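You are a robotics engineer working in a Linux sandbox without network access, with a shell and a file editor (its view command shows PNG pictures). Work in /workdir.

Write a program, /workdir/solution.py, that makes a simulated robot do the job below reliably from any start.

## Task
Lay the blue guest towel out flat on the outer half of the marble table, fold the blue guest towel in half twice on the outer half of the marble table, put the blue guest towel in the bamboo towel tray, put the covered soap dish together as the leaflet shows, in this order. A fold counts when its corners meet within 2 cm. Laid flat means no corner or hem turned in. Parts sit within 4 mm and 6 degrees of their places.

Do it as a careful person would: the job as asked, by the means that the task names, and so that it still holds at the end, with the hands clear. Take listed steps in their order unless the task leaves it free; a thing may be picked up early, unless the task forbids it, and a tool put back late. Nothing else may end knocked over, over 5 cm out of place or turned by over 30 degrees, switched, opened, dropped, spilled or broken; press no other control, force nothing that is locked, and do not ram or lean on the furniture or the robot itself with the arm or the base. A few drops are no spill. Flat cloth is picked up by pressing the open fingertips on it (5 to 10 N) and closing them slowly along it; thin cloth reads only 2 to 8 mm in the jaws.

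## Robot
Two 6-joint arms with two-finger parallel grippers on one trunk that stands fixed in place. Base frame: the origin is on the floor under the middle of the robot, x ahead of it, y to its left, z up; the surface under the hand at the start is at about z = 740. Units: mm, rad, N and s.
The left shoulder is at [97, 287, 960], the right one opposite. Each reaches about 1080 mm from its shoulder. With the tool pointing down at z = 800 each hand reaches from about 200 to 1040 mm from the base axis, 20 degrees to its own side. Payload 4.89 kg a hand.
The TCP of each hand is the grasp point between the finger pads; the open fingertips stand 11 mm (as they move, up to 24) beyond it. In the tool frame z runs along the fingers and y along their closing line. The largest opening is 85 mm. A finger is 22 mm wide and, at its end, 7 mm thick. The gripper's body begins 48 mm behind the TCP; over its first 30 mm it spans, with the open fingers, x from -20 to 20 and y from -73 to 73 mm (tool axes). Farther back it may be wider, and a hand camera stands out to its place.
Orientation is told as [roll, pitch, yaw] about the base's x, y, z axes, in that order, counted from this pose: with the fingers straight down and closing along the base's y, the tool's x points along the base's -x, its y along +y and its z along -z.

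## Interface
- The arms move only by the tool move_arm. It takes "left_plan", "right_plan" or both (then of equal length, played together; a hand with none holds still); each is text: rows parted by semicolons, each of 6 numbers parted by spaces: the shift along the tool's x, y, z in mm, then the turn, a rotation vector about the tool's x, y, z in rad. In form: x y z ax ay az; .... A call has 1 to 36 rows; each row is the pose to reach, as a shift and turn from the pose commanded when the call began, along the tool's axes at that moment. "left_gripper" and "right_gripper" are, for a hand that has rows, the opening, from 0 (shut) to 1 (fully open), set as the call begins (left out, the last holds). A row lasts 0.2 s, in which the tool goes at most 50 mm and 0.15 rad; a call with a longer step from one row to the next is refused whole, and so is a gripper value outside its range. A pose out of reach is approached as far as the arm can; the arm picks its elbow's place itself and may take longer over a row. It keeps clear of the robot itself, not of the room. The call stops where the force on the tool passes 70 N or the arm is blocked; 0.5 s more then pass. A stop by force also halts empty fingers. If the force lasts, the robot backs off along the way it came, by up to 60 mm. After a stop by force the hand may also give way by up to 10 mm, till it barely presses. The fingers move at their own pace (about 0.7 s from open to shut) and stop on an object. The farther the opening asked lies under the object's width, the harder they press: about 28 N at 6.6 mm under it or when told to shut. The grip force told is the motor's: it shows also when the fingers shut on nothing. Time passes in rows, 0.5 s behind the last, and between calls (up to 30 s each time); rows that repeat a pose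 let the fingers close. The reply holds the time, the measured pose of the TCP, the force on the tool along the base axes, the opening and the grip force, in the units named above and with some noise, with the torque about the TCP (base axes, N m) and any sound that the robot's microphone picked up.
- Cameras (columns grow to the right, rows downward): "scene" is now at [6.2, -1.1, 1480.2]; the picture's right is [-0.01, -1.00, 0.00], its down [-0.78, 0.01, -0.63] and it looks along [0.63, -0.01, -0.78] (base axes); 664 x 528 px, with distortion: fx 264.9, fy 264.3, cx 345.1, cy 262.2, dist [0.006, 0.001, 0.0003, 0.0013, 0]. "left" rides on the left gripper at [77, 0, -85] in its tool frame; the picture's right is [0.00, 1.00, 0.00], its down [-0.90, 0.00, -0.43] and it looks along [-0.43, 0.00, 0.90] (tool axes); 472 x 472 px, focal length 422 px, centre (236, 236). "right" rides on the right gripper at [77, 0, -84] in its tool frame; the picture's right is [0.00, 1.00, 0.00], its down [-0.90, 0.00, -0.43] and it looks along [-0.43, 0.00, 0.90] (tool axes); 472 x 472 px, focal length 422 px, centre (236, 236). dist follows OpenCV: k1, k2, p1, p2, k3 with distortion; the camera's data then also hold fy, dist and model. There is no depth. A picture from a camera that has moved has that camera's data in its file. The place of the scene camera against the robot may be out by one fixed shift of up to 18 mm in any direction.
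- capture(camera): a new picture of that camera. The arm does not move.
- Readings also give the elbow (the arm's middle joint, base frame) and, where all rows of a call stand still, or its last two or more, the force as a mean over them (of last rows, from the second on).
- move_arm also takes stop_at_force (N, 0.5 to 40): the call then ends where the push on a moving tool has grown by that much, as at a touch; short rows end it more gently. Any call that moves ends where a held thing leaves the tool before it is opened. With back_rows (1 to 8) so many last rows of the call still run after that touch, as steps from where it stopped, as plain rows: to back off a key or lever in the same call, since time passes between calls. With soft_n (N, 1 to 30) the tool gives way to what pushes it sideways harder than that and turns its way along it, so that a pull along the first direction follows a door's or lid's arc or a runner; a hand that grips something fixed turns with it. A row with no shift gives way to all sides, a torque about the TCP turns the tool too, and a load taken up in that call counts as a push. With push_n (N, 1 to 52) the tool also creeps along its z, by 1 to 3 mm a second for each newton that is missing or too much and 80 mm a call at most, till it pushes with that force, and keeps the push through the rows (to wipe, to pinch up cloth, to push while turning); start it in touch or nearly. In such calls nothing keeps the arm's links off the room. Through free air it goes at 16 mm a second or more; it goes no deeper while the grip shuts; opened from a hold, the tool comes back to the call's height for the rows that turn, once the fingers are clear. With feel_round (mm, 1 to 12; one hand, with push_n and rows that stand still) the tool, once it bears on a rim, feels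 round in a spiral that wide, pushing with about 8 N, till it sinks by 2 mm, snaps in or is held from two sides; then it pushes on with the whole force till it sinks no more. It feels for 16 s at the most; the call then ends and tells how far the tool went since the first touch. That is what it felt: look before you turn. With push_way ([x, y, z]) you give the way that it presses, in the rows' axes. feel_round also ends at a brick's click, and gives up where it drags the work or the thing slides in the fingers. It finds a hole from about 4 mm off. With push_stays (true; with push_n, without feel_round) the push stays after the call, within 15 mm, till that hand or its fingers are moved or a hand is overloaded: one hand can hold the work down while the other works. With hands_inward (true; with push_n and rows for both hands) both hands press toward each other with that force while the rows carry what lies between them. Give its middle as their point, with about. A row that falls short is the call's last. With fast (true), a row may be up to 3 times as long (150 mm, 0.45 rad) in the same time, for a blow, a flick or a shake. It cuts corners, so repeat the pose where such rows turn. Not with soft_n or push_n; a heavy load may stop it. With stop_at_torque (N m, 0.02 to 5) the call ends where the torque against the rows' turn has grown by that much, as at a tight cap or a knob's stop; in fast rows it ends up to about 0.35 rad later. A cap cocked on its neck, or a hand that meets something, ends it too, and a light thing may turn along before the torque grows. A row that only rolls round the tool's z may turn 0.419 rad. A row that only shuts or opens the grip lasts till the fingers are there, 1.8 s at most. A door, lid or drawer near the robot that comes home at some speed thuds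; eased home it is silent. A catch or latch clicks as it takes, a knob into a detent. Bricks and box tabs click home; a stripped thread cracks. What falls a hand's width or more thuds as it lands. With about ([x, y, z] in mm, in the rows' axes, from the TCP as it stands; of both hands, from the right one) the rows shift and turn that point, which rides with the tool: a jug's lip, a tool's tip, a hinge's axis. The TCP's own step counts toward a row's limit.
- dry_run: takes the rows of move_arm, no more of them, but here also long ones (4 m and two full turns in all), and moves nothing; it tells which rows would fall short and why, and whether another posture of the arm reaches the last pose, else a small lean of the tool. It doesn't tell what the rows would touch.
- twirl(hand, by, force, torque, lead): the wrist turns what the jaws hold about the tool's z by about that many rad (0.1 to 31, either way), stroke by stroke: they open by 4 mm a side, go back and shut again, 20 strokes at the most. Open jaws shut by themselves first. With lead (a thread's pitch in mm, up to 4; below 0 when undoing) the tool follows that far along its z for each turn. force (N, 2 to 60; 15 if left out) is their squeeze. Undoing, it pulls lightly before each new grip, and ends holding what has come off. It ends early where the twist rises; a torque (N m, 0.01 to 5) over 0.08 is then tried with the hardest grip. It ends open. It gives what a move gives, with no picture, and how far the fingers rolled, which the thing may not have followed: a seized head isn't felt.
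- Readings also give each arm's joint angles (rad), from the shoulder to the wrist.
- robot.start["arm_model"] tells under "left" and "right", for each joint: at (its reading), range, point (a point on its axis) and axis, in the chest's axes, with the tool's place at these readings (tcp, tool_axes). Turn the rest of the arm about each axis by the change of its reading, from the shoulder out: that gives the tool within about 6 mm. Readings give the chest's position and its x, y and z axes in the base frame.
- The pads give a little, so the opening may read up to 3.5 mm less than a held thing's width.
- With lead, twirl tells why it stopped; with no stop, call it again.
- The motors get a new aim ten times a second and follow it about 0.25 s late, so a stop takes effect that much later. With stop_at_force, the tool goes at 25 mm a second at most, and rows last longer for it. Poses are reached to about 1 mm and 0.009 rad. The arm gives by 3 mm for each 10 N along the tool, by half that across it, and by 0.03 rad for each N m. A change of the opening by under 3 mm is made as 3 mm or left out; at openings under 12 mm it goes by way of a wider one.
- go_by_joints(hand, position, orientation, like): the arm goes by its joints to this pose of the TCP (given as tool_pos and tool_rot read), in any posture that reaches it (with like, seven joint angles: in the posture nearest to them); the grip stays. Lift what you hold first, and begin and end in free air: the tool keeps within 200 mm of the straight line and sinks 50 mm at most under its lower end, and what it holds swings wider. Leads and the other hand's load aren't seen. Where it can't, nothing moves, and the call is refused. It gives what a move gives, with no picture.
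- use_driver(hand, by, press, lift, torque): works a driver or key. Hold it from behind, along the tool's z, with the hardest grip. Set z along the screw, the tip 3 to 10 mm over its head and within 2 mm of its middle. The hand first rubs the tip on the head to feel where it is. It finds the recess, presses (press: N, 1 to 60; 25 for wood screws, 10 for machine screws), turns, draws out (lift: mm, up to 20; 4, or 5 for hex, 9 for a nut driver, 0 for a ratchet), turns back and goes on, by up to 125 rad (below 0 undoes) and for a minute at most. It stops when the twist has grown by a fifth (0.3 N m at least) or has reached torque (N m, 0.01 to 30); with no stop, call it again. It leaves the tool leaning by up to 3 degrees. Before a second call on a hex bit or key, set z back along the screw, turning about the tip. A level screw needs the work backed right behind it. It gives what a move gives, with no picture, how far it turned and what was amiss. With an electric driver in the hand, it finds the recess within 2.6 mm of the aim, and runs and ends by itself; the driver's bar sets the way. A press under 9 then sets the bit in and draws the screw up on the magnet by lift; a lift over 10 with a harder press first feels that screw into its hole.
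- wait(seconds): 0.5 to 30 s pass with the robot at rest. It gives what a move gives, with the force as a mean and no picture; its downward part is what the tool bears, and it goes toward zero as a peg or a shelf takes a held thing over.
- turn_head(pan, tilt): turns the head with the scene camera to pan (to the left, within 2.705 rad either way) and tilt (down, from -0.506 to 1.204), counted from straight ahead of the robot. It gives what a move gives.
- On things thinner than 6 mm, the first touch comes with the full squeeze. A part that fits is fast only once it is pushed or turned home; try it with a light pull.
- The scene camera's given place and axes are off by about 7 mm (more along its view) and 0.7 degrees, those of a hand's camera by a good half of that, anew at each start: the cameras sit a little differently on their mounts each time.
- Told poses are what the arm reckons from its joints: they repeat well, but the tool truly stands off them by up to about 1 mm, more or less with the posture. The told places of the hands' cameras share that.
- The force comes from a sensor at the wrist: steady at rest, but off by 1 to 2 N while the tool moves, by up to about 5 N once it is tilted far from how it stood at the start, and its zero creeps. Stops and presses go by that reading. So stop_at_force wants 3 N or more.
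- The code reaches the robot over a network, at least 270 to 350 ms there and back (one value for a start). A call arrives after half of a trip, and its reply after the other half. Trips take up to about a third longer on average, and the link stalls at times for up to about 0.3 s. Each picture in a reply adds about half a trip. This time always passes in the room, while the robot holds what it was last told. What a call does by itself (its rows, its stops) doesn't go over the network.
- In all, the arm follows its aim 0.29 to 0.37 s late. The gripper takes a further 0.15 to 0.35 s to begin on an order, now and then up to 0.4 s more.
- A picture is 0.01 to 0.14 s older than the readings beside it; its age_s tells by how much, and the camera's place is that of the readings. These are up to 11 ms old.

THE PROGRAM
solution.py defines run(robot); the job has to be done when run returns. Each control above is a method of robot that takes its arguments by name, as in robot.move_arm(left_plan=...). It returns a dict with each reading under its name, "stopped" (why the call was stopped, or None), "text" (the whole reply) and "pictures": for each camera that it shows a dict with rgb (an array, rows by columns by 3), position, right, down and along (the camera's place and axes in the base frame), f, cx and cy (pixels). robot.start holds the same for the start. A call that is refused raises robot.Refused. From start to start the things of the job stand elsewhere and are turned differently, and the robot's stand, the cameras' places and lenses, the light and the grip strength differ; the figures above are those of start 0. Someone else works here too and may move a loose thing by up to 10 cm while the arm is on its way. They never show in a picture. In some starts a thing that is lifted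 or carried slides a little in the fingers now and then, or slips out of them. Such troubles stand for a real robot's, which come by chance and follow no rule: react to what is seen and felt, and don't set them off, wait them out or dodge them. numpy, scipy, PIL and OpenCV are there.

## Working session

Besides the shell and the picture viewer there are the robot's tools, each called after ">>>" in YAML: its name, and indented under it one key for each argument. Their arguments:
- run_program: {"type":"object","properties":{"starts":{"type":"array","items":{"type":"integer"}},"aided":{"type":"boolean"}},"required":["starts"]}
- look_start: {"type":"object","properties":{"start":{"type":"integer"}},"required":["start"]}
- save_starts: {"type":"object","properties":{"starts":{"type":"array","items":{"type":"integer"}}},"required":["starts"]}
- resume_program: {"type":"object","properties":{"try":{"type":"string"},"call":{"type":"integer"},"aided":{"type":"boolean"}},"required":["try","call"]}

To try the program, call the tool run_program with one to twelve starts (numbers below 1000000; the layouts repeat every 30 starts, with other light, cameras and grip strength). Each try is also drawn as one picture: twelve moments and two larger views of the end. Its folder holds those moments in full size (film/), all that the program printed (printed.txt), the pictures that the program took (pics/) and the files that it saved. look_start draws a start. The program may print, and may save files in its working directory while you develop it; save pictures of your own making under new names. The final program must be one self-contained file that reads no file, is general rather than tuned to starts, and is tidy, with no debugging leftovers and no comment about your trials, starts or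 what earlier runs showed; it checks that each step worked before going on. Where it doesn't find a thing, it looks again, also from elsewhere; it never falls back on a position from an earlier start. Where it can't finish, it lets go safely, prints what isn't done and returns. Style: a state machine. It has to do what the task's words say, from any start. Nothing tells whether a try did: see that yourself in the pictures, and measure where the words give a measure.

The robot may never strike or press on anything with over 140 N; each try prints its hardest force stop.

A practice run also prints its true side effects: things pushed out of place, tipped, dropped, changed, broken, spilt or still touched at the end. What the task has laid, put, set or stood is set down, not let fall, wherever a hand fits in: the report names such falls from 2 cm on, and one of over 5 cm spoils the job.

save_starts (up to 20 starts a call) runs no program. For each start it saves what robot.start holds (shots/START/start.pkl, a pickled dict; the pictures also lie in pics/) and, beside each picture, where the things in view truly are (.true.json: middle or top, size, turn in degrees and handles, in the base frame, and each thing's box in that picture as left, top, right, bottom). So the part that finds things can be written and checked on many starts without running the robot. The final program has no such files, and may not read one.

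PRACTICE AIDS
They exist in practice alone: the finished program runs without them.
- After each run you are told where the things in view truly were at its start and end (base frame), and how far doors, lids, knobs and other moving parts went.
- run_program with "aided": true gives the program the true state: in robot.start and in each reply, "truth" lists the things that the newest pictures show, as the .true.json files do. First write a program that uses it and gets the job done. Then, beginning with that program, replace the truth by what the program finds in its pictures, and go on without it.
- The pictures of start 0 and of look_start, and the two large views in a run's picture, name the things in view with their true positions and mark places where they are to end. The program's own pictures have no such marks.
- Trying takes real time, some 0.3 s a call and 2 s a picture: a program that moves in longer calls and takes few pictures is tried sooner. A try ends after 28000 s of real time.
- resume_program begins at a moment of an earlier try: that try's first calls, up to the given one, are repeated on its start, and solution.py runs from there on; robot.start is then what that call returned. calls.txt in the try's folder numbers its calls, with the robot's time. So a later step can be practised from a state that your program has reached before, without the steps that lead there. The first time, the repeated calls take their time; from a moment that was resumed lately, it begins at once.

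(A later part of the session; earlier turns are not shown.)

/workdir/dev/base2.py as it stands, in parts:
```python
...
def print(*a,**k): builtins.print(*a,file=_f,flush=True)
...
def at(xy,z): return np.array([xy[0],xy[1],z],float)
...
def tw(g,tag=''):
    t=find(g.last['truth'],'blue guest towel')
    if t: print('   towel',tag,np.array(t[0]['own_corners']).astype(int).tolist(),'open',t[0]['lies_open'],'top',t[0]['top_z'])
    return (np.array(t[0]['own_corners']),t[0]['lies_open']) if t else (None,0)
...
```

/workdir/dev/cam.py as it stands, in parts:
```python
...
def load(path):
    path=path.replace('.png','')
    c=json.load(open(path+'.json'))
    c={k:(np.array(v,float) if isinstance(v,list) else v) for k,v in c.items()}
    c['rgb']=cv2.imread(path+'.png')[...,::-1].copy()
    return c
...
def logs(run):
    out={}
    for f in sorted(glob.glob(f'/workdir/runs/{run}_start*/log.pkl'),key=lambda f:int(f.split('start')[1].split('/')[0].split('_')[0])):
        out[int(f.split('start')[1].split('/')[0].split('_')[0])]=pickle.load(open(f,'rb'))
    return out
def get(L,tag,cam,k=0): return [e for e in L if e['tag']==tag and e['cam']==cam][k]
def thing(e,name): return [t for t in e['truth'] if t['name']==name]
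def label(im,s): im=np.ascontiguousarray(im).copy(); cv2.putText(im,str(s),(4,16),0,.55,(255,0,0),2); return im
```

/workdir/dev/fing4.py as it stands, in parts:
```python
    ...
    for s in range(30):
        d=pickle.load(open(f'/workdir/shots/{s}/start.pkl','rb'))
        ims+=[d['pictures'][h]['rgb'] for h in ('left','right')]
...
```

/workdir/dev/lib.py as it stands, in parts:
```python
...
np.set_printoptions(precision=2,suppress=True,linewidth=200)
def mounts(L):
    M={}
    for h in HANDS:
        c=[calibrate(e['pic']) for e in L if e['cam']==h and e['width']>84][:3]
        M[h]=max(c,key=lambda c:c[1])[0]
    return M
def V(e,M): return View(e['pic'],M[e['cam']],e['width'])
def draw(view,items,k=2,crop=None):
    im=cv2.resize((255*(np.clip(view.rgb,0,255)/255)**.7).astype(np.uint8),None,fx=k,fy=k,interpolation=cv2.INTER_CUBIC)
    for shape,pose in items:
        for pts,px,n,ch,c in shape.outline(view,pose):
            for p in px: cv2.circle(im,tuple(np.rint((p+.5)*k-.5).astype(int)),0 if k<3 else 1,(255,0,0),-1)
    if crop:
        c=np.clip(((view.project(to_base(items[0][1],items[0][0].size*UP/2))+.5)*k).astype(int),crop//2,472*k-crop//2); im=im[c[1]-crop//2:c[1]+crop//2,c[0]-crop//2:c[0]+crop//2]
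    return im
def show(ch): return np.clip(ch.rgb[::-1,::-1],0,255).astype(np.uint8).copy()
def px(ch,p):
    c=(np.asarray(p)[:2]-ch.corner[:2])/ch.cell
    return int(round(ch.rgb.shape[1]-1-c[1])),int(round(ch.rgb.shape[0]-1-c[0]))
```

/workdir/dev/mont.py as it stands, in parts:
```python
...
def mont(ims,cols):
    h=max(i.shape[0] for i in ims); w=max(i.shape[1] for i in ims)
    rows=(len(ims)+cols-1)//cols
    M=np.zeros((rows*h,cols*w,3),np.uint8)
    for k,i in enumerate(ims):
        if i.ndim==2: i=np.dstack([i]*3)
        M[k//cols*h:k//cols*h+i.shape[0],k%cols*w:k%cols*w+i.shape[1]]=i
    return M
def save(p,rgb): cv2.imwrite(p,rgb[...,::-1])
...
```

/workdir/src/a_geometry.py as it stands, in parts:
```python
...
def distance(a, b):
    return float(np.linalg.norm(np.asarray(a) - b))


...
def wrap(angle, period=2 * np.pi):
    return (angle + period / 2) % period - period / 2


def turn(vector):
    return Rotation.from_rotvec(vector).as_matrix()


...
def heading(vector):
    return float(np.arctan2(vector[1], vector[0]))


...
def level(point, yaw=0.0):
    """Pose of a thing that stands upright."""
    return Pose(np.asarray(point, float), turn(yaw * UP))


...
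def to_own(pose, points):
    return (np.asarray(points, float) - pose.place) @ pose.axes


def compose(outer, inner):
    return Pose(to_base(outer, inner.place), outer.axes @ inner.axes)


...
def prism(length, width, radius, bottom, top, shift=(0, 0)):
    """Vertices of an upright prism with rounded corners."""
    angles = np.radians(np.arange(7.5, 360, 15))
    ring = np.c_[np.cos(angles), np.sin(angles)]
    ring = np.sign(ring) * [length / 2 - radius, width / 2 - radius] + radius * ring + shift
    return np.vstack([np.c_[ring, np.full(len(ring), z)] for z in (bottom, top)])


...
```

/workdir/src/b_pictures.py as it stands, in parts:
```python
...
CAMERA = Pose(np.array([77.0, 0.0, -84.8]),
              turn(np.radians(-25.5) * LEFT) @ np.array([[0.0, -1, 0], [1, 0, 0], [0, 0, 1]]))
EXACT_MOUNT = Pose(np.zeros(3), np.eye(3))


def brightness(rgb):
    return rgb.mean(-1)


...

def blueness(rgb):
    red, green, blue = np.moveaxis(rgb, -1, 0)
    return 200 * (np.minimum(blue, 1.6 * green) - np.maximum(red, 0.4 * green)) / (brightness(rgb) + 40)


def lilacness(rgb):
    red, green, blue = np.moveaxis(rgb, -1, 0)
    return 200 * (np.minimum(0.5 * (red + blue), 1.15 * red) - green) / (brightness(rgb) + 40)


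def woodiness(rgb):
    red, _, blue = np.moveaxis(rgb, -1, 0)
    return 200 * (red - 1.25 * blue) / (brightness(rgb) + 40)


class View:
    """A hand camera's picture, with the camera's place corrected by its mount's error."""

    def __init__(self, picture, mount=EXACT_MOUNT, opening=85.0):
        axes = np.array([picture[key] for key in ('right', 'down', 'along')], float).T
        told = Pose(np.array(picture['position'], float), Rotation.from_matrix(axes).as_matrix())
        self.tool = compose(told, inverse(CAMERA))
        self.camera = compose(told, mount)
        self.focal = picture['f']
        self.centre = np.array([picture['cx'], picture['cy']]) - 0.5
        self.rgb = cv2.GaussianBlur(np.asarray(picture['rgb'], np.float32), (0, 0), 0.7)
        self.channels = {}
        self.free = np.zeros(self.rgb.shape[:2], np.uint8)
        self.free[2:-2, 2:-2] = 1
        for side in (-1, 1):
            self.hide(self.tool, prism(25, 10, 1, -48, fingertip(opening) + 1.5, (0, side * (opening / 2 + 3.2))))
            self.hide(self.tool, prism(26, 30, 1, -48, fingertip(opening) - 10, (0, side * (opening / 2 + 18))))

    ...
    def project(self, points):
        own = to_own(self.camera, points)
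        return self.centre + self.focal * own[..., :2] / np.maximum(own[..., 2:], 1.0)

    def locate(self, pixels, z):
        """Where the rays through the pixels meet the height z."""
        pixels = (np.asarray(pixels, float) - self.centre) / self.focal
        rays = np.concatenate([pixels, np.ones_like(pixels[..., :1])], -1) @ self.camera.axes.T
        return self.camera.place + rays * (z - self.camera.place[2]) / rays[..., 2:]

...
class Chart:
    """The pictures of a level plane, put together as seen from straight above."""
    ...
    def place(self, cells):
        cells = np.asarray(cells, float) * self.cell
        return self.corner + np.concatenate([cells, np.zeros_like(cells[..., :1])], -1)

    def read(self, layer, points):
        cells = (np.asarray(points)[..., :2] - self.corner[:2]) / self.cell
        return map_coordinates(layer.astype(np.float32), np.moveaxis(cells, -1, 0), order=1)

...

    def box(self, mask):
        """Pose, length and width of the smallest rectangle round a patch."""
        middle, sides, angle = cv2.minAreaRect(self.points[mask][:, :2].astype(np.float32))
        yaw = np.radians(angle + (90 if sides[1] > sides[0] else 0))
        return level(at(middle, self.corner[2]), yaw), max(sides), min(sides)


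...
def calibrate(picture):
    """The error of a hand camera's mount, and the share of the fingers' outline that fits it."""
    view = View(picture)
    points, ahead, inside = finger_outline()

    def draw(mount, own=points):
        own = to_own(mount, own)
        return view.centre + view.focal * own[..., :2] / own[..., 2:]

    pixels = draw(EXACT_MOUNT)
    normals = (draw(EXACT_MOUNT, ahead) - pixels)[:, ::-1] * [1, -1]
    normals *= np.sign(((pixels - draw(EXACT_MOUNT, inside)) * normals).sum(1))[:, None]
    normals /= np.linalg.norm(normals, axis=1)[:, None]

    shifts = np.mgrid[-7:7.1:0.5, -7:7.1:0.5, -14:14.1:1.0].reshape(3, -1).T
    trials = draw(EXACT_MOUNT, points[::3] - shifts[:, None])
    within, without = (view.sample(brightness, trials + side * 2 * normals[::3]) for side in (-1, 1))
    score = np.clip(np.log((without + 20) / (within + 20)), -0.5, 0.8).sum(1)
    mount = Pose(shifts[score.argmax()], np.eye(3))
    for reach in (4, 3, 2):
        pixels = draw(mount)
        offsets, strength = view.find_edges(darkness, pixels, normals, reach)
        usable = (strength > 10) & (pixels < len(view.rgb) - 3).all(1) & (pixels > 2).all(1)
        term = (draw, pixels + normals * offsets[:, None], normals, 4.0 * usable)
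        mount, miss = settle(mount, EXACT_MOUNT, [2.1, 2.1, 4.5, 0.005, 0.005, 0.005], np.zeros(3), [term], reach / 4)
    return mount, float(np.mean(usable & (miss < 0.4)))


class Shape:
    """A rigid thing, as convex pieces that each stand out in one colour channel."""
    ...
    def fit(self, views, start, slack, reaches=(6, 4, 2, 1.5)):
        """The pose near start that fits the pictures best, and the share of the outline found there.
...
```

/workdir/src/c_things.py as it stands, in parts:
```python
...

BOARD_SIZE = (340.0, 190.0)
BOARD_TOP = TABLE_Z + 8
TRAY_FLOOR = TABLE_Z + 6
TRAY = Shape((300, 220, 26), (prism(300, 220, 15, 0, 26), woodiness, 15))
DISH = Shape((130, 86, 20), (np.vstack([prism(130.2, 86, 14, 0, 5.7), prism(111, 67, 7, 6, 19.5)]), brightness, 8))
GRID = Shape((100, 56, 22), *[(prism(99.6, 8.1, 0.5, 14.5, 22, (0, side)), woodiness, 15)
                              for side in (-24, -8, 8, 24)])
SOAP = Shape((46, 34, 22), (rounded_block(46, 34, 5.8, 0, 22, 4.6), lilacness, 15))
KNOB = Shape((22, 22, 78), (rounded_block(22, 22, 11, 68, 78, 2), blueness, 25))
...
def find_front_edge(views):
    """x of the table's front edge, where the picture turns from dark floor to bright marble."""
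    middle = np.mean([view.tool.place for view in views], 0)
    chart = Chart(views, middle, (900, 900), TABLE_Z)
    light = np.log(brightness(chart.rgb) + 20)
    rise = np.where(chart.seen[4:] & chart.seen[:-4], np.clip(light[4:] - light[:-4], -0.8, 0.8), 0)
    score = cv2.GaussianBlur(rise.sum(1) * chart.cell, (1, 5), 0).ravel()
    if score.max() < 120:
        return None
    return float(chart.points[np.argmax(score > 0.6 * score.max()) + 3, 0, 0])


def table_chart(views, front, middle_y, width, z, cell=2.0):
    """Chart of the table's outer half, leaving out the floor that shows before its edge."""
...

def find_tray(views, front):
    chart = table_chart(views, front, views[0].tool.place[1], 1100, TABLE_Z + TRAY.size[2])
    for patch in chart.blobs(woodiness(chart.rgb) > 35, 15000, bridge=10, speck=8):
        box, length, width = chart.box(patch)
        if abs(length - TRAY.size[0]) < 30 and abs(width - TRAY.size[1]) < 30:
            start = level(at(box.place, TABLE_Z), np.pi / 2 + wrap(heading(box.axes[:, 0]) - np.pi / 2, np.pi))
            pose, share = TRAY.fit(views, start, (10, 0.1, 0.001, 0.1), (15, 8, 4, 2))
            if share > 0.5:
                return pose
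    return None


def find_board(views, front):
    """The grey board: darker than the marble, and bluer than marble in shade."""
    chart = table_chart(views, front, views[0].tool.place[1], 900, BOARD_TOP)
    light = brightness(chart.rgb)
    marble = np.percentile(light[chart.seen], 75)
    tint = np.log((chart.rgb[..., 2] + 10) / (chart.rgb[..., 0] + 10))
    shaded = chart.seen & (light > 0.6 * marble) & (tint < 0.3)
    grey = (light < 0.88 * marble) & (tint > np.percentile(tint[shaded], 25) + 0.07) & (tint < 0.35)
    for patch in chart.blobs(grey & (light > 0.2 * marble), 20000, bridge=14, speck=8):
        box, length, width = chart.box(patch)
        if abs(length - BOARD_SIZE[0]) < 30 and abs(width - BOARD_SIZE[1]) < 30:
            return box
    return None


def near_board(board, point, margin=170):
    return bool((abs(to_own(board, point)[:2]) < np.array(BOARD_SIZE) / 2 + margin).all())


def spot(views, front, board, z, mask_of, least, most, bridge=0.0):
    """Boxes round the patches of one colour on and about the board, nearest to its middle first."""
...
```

```bash
cd /workdir; python3 - <<'E'
import re
p='src/b_pictures.py'; s=open(p).read()
s=s.replace('''EXACT_MOUNT = Pose(np.zeros(3), np.eye(3))
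''','''EXACT_MOUNT = Pose(np.zeros(3), np.eye(3))

Calibration = namedtuple('Calibration', 'mount gains share')
UNCALIBRATED = Calibration(EXACT_MOUNT, np.ones(3), 0.0)
''')
a=s.index('def blueness'); b=s.index('class View')
s=s[:a]+'''def blueness(rgb):
    red, green, blue = np.moveaxis(rgb, -1, 0)
    return 200 * (0.5 * (green + blue) - red) / (brightness(rgb) + 40)


def lilacness(rgb):
    red, green, blue = np.moveaxis(rgb, -1, 0)
    return 200 * np.maximum(np.minimum(0.5 * (red + blue), 1.25 * red) - green, 0) / (brightness(rgb) + 40)


def woodiness(rgb):
    red, _, blue = np.moveaxis(rgb, -1, 0)
    return 200 * np.maximum(red - blue, 0) / (brightness(rgb) + 40)


'''+s[b:]
s=s.replace('''"""A hand camera's picture, with the camera's place corrected by its mount's error."""''','''"""A hand camera's picture, with its colours and the camera's place corrected."""''')
s=s.replace('picture, mount=EXACT_MOUNT, opening','picture, calibration=UNCALIBRATED, opening').replace('compose(told, mount)','compose(told, calibration.mount)')
s=s.replace('''        self.rgb = cv2.GaussianBlur(np.asarray(picture['rgb'], np.float32), (0, 0), 0.7)
''','''        balanced = np.minimum(picture['rgb'] * calibration.gains, 255).astype(np.float32)
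        self.rgb = cv2.GaussianBlur(balanced, (0, 0), 0.7)
''')
s=s.replace('''"""The error of a hand camera's mount, and the share of the fingers' outline that fits it."""''','''"""A hand camera's mount error and white balance, both taken from its open grey fingers."""''')
s=s.replace('''    return mount, float(np.mean(usable & (miss < 0.4)))
''','''    pads = to_own(CAMERA, [(x, y, z) for x in range(-6, 7) for y in (-42.6, 42.6) for z in range(-15, 4)])
    columns, rows = np.clip(np.rint(draw(mount, pads)).astype(int), 0, len(view.rgb) - 1).T
    grey = np.median(view.rgb[rows, columns], 0) + 1
    return Calibration(mount, grey.max() / grey, float(np.mean(usable & (miss < 0.4))))
''')
s=s.replace('''    def box(self, mask):''','''    def rectangles(self, channel, size, contrast, count=1, yaws=np.radians(np.arange(0, 180, 7.5))):
        """Poses of the rectangles of this size whose four sides stand out best in a channel."""
        inner = cv2.erode(self.seen.astype(np.uint8), np.ones((5, 5)))
        slopes = [slope * inner for slope in np.gradient(cv2.GaussianBlur(channel(self.rgb), (0, 0), 1.0))]
        slopes = [cv2.GaussianBlur(slope / (np.hypot(*slopes) + contrast / 4), (0, 0), 0.8) for slope in slopes]
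        rows, columns = self.seen.shape
        border = int(max(size[:2]) / self.cell)
        slopes = np.pad(np.array(slopes, np.float32), ((0, 0), (border, border), (border, border)))
        best, best_yaw = np.zeros((rows, columns), np.float32), np.zeros((rows, columns))
        for yaw in yaws:
            axes, sides = turn(yaw * UP)[:2, :2].T, []
            for axis in (0, 1):
                outward = np.tensordot(axes[axis].astype(np.float32), slopes, 1)
                line = np.outer(np.linspace(-0.38, 0.38, 10), axes[1 - axis] * size[1 - axis])
                for sign in (-1, 1):
                    cells = border + np.rint((line + sign * axes[axis] * size[axis] / 2) / self.cell).astype(int)
                    sides.append(-sign / len(line) * sum(outward[i:i + rows, j:j + columns] for i, j in cells))
            score = 0.6 * np.mean(sides, 0) + 0.4 * np.min(sides, 0)
            best_yaw[score > best] = yaw
            best = np.maximum(best, score)
        found = []
        while len(found) < count and best.max() > 0.15:
            cell = np.unravel_index(best.argmax(), best.shape)
            found.append(level(self.points[cell], best_yaw[cell]))
            best[np.linalg.norm(self.points - self.points[cell], axis=-1) < 0.8 * size[1]] = 0
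        return found

    def box(self, mask):''')
open(p,'w').write(s)
p='src/c_things.py'; s=open(p).read()
a=s.index('def find_tray')
s=s[:a].replace('+ 3, 0, 0])','+ 4, 0, 0])')+'''def find_tray(views, front):
    chart = table_chart(views, front, views[0].tool.place[1], 1100, TABLE_Z + 22, 4.0)
    for guess in chart.rectangles(woodiness, TRAY.size, 40, 2, np.radians(np.arange(50, 131, 4))):
        start = Pose(at(guess.place, TABLE_Z), guess.axes)
        pose, share = TRAY.fit(views, start, (10, 0.1, 0.001, 0.1), (15, 8, 4, 2))
        if share > 0.6:
            return pose
    return None


def find_board(views, front):
    chart = table_chart(views, front, views[0].tool.place[1], 900, BOARD_TOP, 3.0)
    for guess in chart.rectangles(darkness, BOARD.size, 20, 3, np.radians(np.arange(-20, 21, 2.5))):
        start = Pose(at(guess.place, TABLE_Z), guess.axes)
        pose, share = BOARD.fit(views, start, (10, 0.1, 0.001, 0.1), (8, 4, 2))
        if share > 0.35:
            return pose
    return None


def spot(shape, views, front, board):
    """Rough poses of the parts of one shape on and about the board, the clearest first."""
    channel, height, contrast, count = {DISH: (brightness, 5, 15, 3), GRID: (woodiness, 16, 40, 2),
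                                        SOAP: (lilacness, 14, 25, 4), KNOB: (blueness, 72, 40, 3)}[shape]
    chart = table_chart(views, front, board.place[1], 520, BOARD_TOP + height)
    found = []
    for guess in chart.rectangles(channel, shape.size, contrast, count):
        start = Pose(at(guess.place, BOARD_TOP), guess.axes)
        pose, share = shape.fit(views, start, (5, 0.5, 0.01 if shape in (DISH, KNOB) else 0.05, 0.1))
        found.append((pose, share))
    return found
'''
s=s.replace('''BOARD_SIZE = (340.0, 190.0)
''','').replace('''DISH = Shape''','''BOARD = Shape((340, 190, 8), (prism(340, 190, 12, 0, 8), darkness, 8))
DISH = Shape''')
open(p,'w').write(s)
p='dev/lib.py'; s=open(p).read()
s=s.replace("M[h]=max(c,key=lambda c:c[1])[0]","M[h]=max(c,key=lambda c:c.share)")
open(p,'w').write(s)
E
cat > dev/t5.py <<'E'
from lib import *
D=logs('007'); ims=[]
def dy(p,t): return np.degrees(wrap(heading(p.axes[:,0])-np.radians(t['yaw']),np.pi))
for s in D:
    M=mounts(D[s]); T=[t for e in D[s] for t in e['truth']]
    tr=lambda n:[t for t in T if t['name']==n]
    L,R=V(get(D[s],'over','left'),M),V(get(D[s],'over','right'),M)
    t0=time.process_time()
    fx=find_front_edge([L,R]); tx=tr('outer half of the marble table')[0]['top'][0]
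    o='%2d edge %.0f'%(s,fx-tx)
    for v in (R,V(get(D[s],'tray','right'),M)):
        p=find_tray([v],fx); t=tr('tray')[0]; o+=' tray '+('None' if p is None else '%s %.1f'%(np.round(p.place[:2]-t['top'][:2],0),dy(p,t)))
    b=find_board([L],fx); o+=' board '+('None' if b is None else '%s %.1f q%.2f'%(np.round(b.place[:2]-tr('soap board')[0]['centre'][:2]),dy(b,dict(yaw=0)),BOARD.fit([L],b,(10,.1,.001,.1),(2,))[1]))
    if b is not None:
     for v in (L,V(get(D[s],'top','left'),M)):
      o+='\n    '
      for n,f in (('lavender guest soap',SOAP),('bamboo drain grid',GRID),('china soap dish cover',KNOB),('china soap dish',DISH)):
        o+=' |'+n[-4:]
        for p,q in spot(f,[v],fx,b):
            t=min(tr(n),key=lambda t:distance(t['centre'][:2],p.place[:2])); o+=' (%d,%d,%d q%d)'%(*np.round(p.place[:2]-t['centre'][:2]),dy(p,t)*(f!=KNOB),100*q)
    print(o,'%.1fs'%(time.process_time()-t0))
E
cd dev; python3 t5.py
```

```text
 1 edge -214 tray [ 0. -1.] -0.0 tray [ 0. -1.] -0.1 board [ 1. -2.] -0.2 q0.79
     |soap (2,0,0 q100) (2,-1,0 q100) |grid (2,-4,0 q87) |over (1,-2,0 q81) (-75,-218,0 q52) (-280,54,0 q27) |dish (3,-1,0 q100) (145,10,0 q85) (-86,-141,89 q38)
     |soap (1,0,0 q100) (1,0,0 q100) |grid (1,-4,0 q93) |over (0,-1,0 q83) (-206,66,0 q33) (-267,68,0 q23) |dish (1,-1,0 q100) (140,-4,0 q68) (9,-163,18 q28) 0.4s
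 3 edge -216 tray [-1.  0.] -0.3 tray [-1.  1.] -0.3 board [-1. -0.] 0.1 q0.80
     |soap (-1,0,0 q100) (0,1,0 q100) |grid (-2,-4,0 q83) |over (-2,0,0 q87) (-280,60,0 q47) (-125,-167,0 q44) |dish (1,1,0 q100) (134,12,0 q61) (-94,-139,89 q53)
     |soap (1,0,0 q100) (1,0,0 q94) |grid (3,-2,0 q86) |over (-1,0,0 q87) (-280,109,0 q40) (-115,-145,0 q38) |dish (1,0,0 q100) (138,-1,0 q73) (140,78,-2 q29) 0.4s
 4 edge -216 tray [-2.  2.] 0.1 tray [-1.  1.] -0.0 board [-1. -1.] -0.0 q0.81
     |soap (-1,-1,1 q100) (0,0,0 q100) |grid (-3,-2,-1 q92) |over (-2,-2,0 q87) (-154,-302,0 q38) (-235,-154,0 q42) |dish (1,0,0 q100) (168,78,61 q70) (79,-29,-1 q48)
     |soap (1,0,0 q100) (0,0,0 q100) |grid (-1,2,0 q92) |over (-1,-1,0 q75) (-236,-133,0 q48) (-143,-276,0 q61) |dish (1,0,0 q100) (167,70,60 q99) (-67,137,38 q18) 0.4s
 8 edge -213 tray [2. 1.] 0.1 tray [1. 1.] -0.0 board [-1. -5.] -0.4 q0.65
     |soap (-2,-5,4 q54) |grid (0,-10,1 q63) |over (-169,-250,0 q44) (-267,-304,0 q20) (-284,-323,0 q25) |dish (0,-4,0 q100) (-79,-144,-62 q48) (-113,17,-84 q29)
     |soap (0,-2,0 q77) (0,-4,0 q97) |grid (2,-5,0 q74) |over (-1,-2,0 q70) (-159,-226,0 q38) (-294,-47,0 q24) |dish (0,-3,0 q100) (24,-101,-21 q28) (135,-31,86 q21) 0.4s
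10 edge -213 tray [ 0. -0.] -0.4 tray [1. 1.] -0.3 board [-1.  3.] 0.1 q0.90
     |soap (0,3,0 q100) (0,3,0 q100) |grid (-1,2,0 q94) |over (-1,2,0 q87) (-136,-206,0 q27) (-291,53,0 q22) |dish (1,4,0 q100) (142,15,0 q96) (-83,-137,54 q31)
     |soap (0,2,0 q100) (0,2,0 q94) |grid (-1,0,0 q94) |over (-1,2,0 q95) (-146,-163,0 q44) (-207,33,0 q37) |dish (138,4,0 q80) (0,2,0 q100) (-67,139,37 q11) 0.4s
11 edge -214 tray [1. 0.] -0.3 tray [0. 0.] -0.3 board [-1. -0.] 0.1 q0.82
     |soap (-1,0,0 q100) (0,2,0 q100) |grid (-1,-2,1 q81) |over (-2,0,0 q87) (-163,-221,0 q44) (26,-240,0 q25) |dish (1,2,0 q100) (138,13,0 q72) (-71,-166,38 q28)
     |soap (0,0,0 q100) (1,0,0 q100) |grid (1,-2,0 q94) |over (-2,0,0 q75) (-152,-197,0 q40) (-243,64,0 q28) |dish (138,2,0 q75) (0,0,0 q100) (142,-77,4 q29) 0.4s
13 edge -214 tray [-1.  0.] -0.2 tray [-0. -1.] -0.2 board [-0. -1.] 0.1 q0.78
     |soap (1,0,0 q100) (1,0,0 q100) |grid (1,-4,0 q80) |over (-1,-1,0 q100) (-107,-185,0 q41) (-259,53,0 q33) |dish (2,0,0 q100) (138,11,0 q96) (-69,-167,38 q39)
     |soap (0,0,0 q96) (0,0,0 q80) |grid (-2,-5,0 q77) |over (-1,0,0 q79) (-99,-160,0 q42) (-10,-69,0 q0) |dish (1,0,0 q100) (139,-2,0 q79) (-70,140,43 q18) 0.4s
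19 edge -210 tray [4. 0.] -0.1 tray [ 2. -0.] -0.1 board [ 1. -1.] -0.0 q0.72
     |soap (1,0,-2 q100) (1,0,0 q100) |grid (-1,-4,0 q91) |over (0,0,0 q88) (-235,25,0 q47) (-279,25,0 q22) |dish (3,1,0 q100) (136,43,5 q70) (-54,-157,-63 q23)
     |soap (0,1,0 q100) (1,0,0 q98) |grid (4,-1,0 q91) |over (0,0,0 q91) (-238,36,0 q35) (-268,39,0 q20) |dish (1,0,0 q100) (131,30,5 q72) (-25,-138,59 q15) 0.4s
21 edge -212 tray [ 1. -2.] -0.0 tray [ 0. -1.] -0.1 board [4. 1.] 0.3 q0.76
     |soap (5,1,1 q100) (6,2,-2 q100) |grid (3,-2,0 q87) |over (5,3,0 q80) (-131,-321,0 q55) (-224,-30,0 q35) |dish (7,3,0 q100) (159,107,-20 q78) (-111,-23,-88 q39)
     |soap (4,3,-1 q100) (5,1,0 q100) |grid (2,-1,0 q91) |over (3,2,0 q83) (-232,-8,0 q39) (-206,-45,0 q44) |dish (4,2,0 q100) (153,95,-19 q83) (30,-159,0 q25) 0.4s
24 edge -216 tray [-1. -2.] -0.1 tray [-0. -2.] -0.2 board [-2. -2.] -0.1 q0.87
     |soap (-1,-1,0 q100) (-1,-1,0 q100) |grid (-2,-3,0 q88) |over (-2,-1,0 q81) (-202,-281,0 q42) (-216,-69,0 q21) |dish (0,-1,0 q100) (-85,-152,48 q31) (160,86,-70 q73)
     |soap (0,-1,0 q100) (-1,-1,-1 q100) |grid (-1,-3,0 q90) |over (-1,0,0 q75) (-232,-57,0 q42) (-190,-257,0 q40) |dish (0,-1,0 q100) (161,76,-71 q75) (-85,115,-2 q27) 0.4s
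25 edge -215 tray [ 0. -1.] 0.5 tray [-0. -0.] 0.4 board [-1. -1.] 0.1 q0.82
     |soap (0,0,0 q100) (0,0,0 q100) |grid (-3,-3,0 q91) |over (-116,-323,0 q27) (-303,-29,0 q31) (-167,-234,0 q50) |dish (1,1,0 q100) (-70,-136,-53 q46) (89,-140,89 q40)
     |soap (-1,0,0 q100) (0,-1,0 q100) |grid (-1,-2,0 q91) |over (-2,1,0 q75) (-298,-7,0 q26) (-157,-211,0 q37) |dish (0,0,0 q100) (99,-138,-89 q55) (159,89,-72 q74) 0.4s
26 edge -211 tray [ 4. -1.] 0.2 tray [ 3. -1.] 0.1 board [ 1. -1.] 0.0 q0.73
     |soap (2,0,0 q100) (3,0,0 q100) |grid (1,-5,1 q62) |over (-191,-299,0 q44) (11,-327,0 q20) |dish (4,1,0 q100) (-77,-167,53 q24) (-113,30,87 q51)
     |soap (2,0,0 q100) (2,0,0 q100) |grid (1,-3,0 q78) |over (0,2,0 q70) (-181,-273,0 q44) (-214,-12,0 q15) |dish (2,0,0 q100) (182,94,-77 q73) (-34,75,-88 q20) 0.4s
```

```bash
cd /workdir/dev; cat > t8.py <<'E'
from lib import *
import pickle
ims=[]
for s in range(30):
    d=pickle.load(open(f'/workdir/shots/{s}/start.pkl','rb'))
D=logs('007'); D.update({k:v for k,v in logs('010').items() if k==0})
for s in D:
    M=mounts(D[s]); tag='over' if s else 'first'
    e=get(D[s],tag,'left'); C=np.array(thing(e,'blue guest towel')[0]['own_corners'])
    for h in ('left','right'):
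        v=V(get(D[s],tag,h),M); ch=Chart([v],C.mean(0),(340,400),750,1.25); im=show(ch)
        for k,c in enumerate(C):
            q=px(ch,v.locate(v.project(c),750)); cv2.putText(im,'%d:%d'%(k,c[2]-740),q,0,.4,(255,0,0),1); cv2.circle(im,q,2,(255,0,0),-1)
        ims.append(label(im,s))
save('a.png',mont(ims[:24],6))
E
python3 t8.py
```

```text
Traceback (most recent call last):
  File "/workdir/dev/t8.py", line 8, in <module>
    M=mounts(D[s]); tag='over' if s else 'first'
  File "/workdir/dev/lib.py", line 10, in mounts
    M[h]=max(c,key=lambda c:c.share)
         ~~~^^^^^^^^^^^^^^^^^^^^^^^^
ValueError: max() iterable argument is empty
```

View /workdir/dev/a.png

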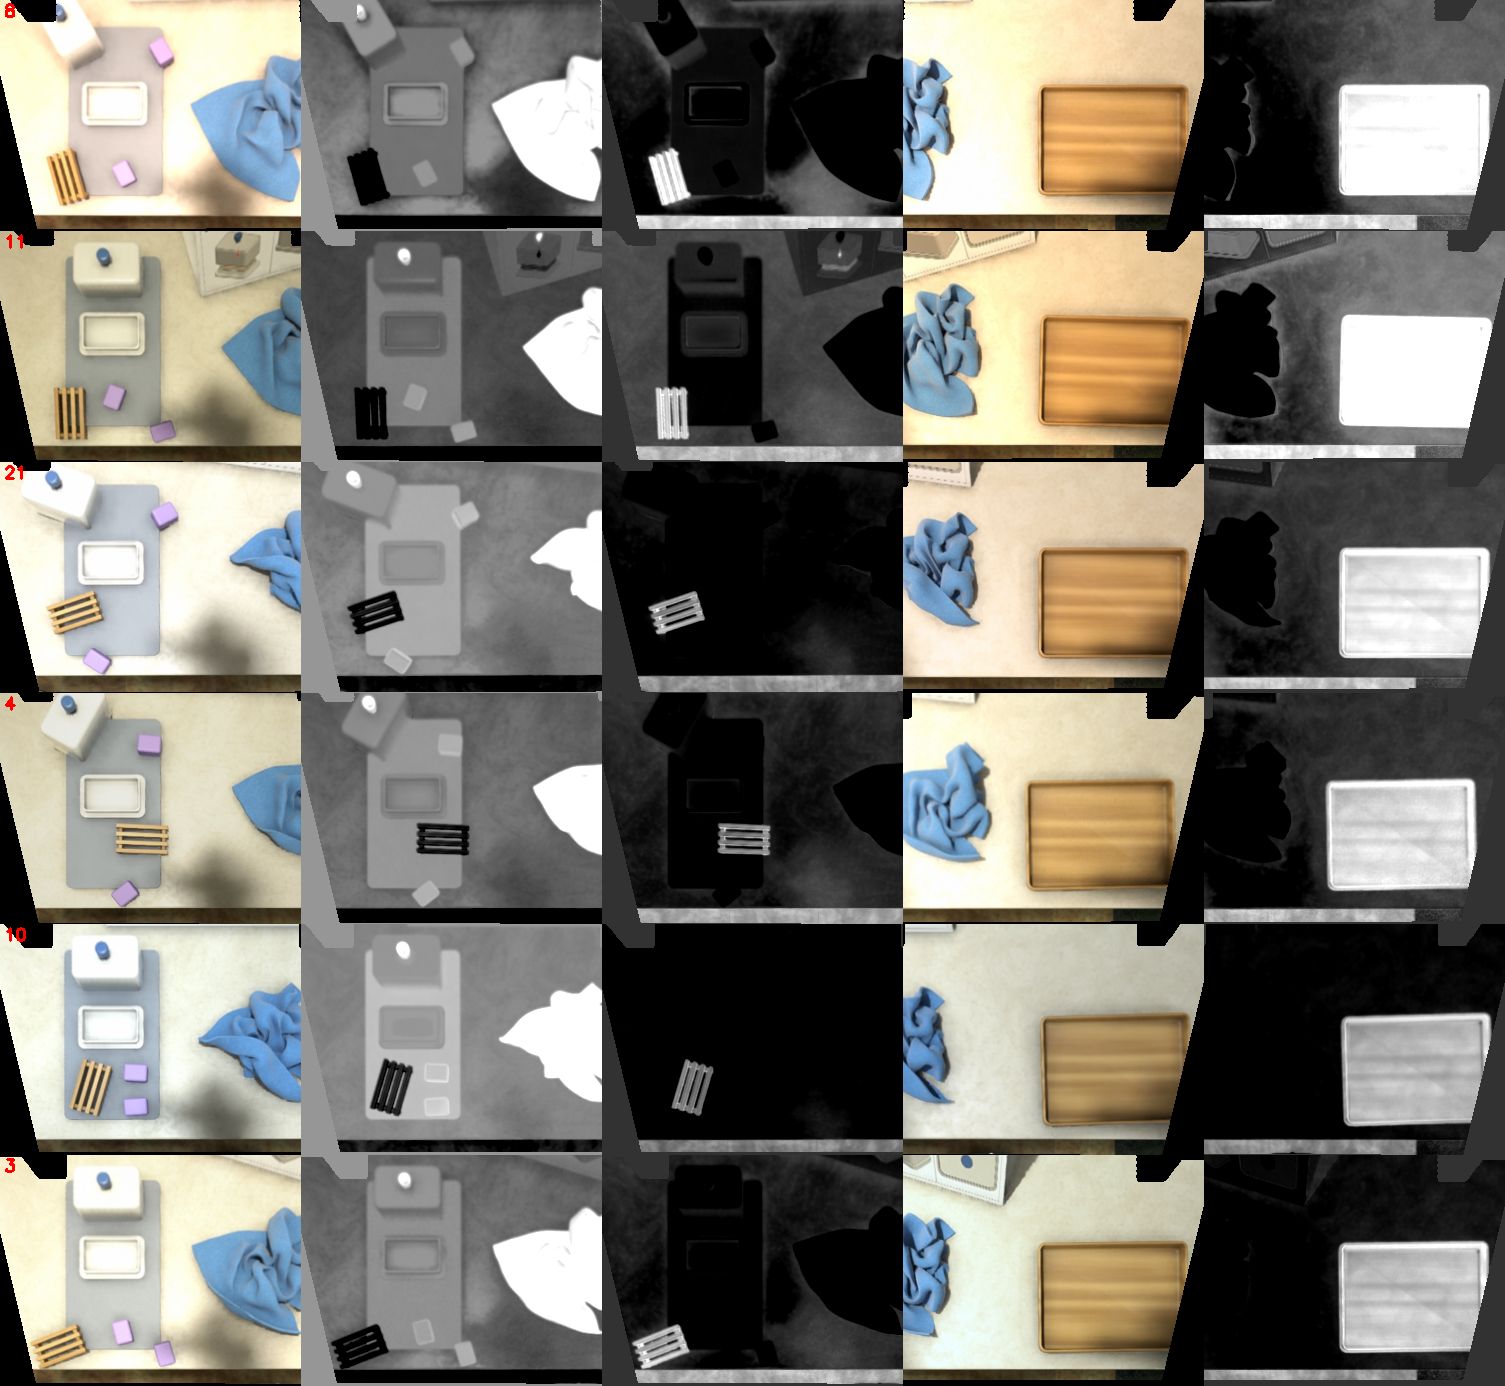

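```bash
cd /workdir/dev; python3 - <<'E'
s=open('lib.py').read()
s=s.replace("def mounts(L):","def mounts(L,start=None):").replace("        M[h]=max(","        if start is not None: c.append(calibrate(pickle.load(open(f'/workdir/shots/{start}/start.pkl','rb'))['pictures'][h]))\n        M[h]=max(")
open('lib.py','w').write(s)
E
sed -i 's/M=mounts(D\[s\]); tag/M=mounts(D[s],s); tag/' t8.py; python3 t8.py
```

```text
(no output)
```

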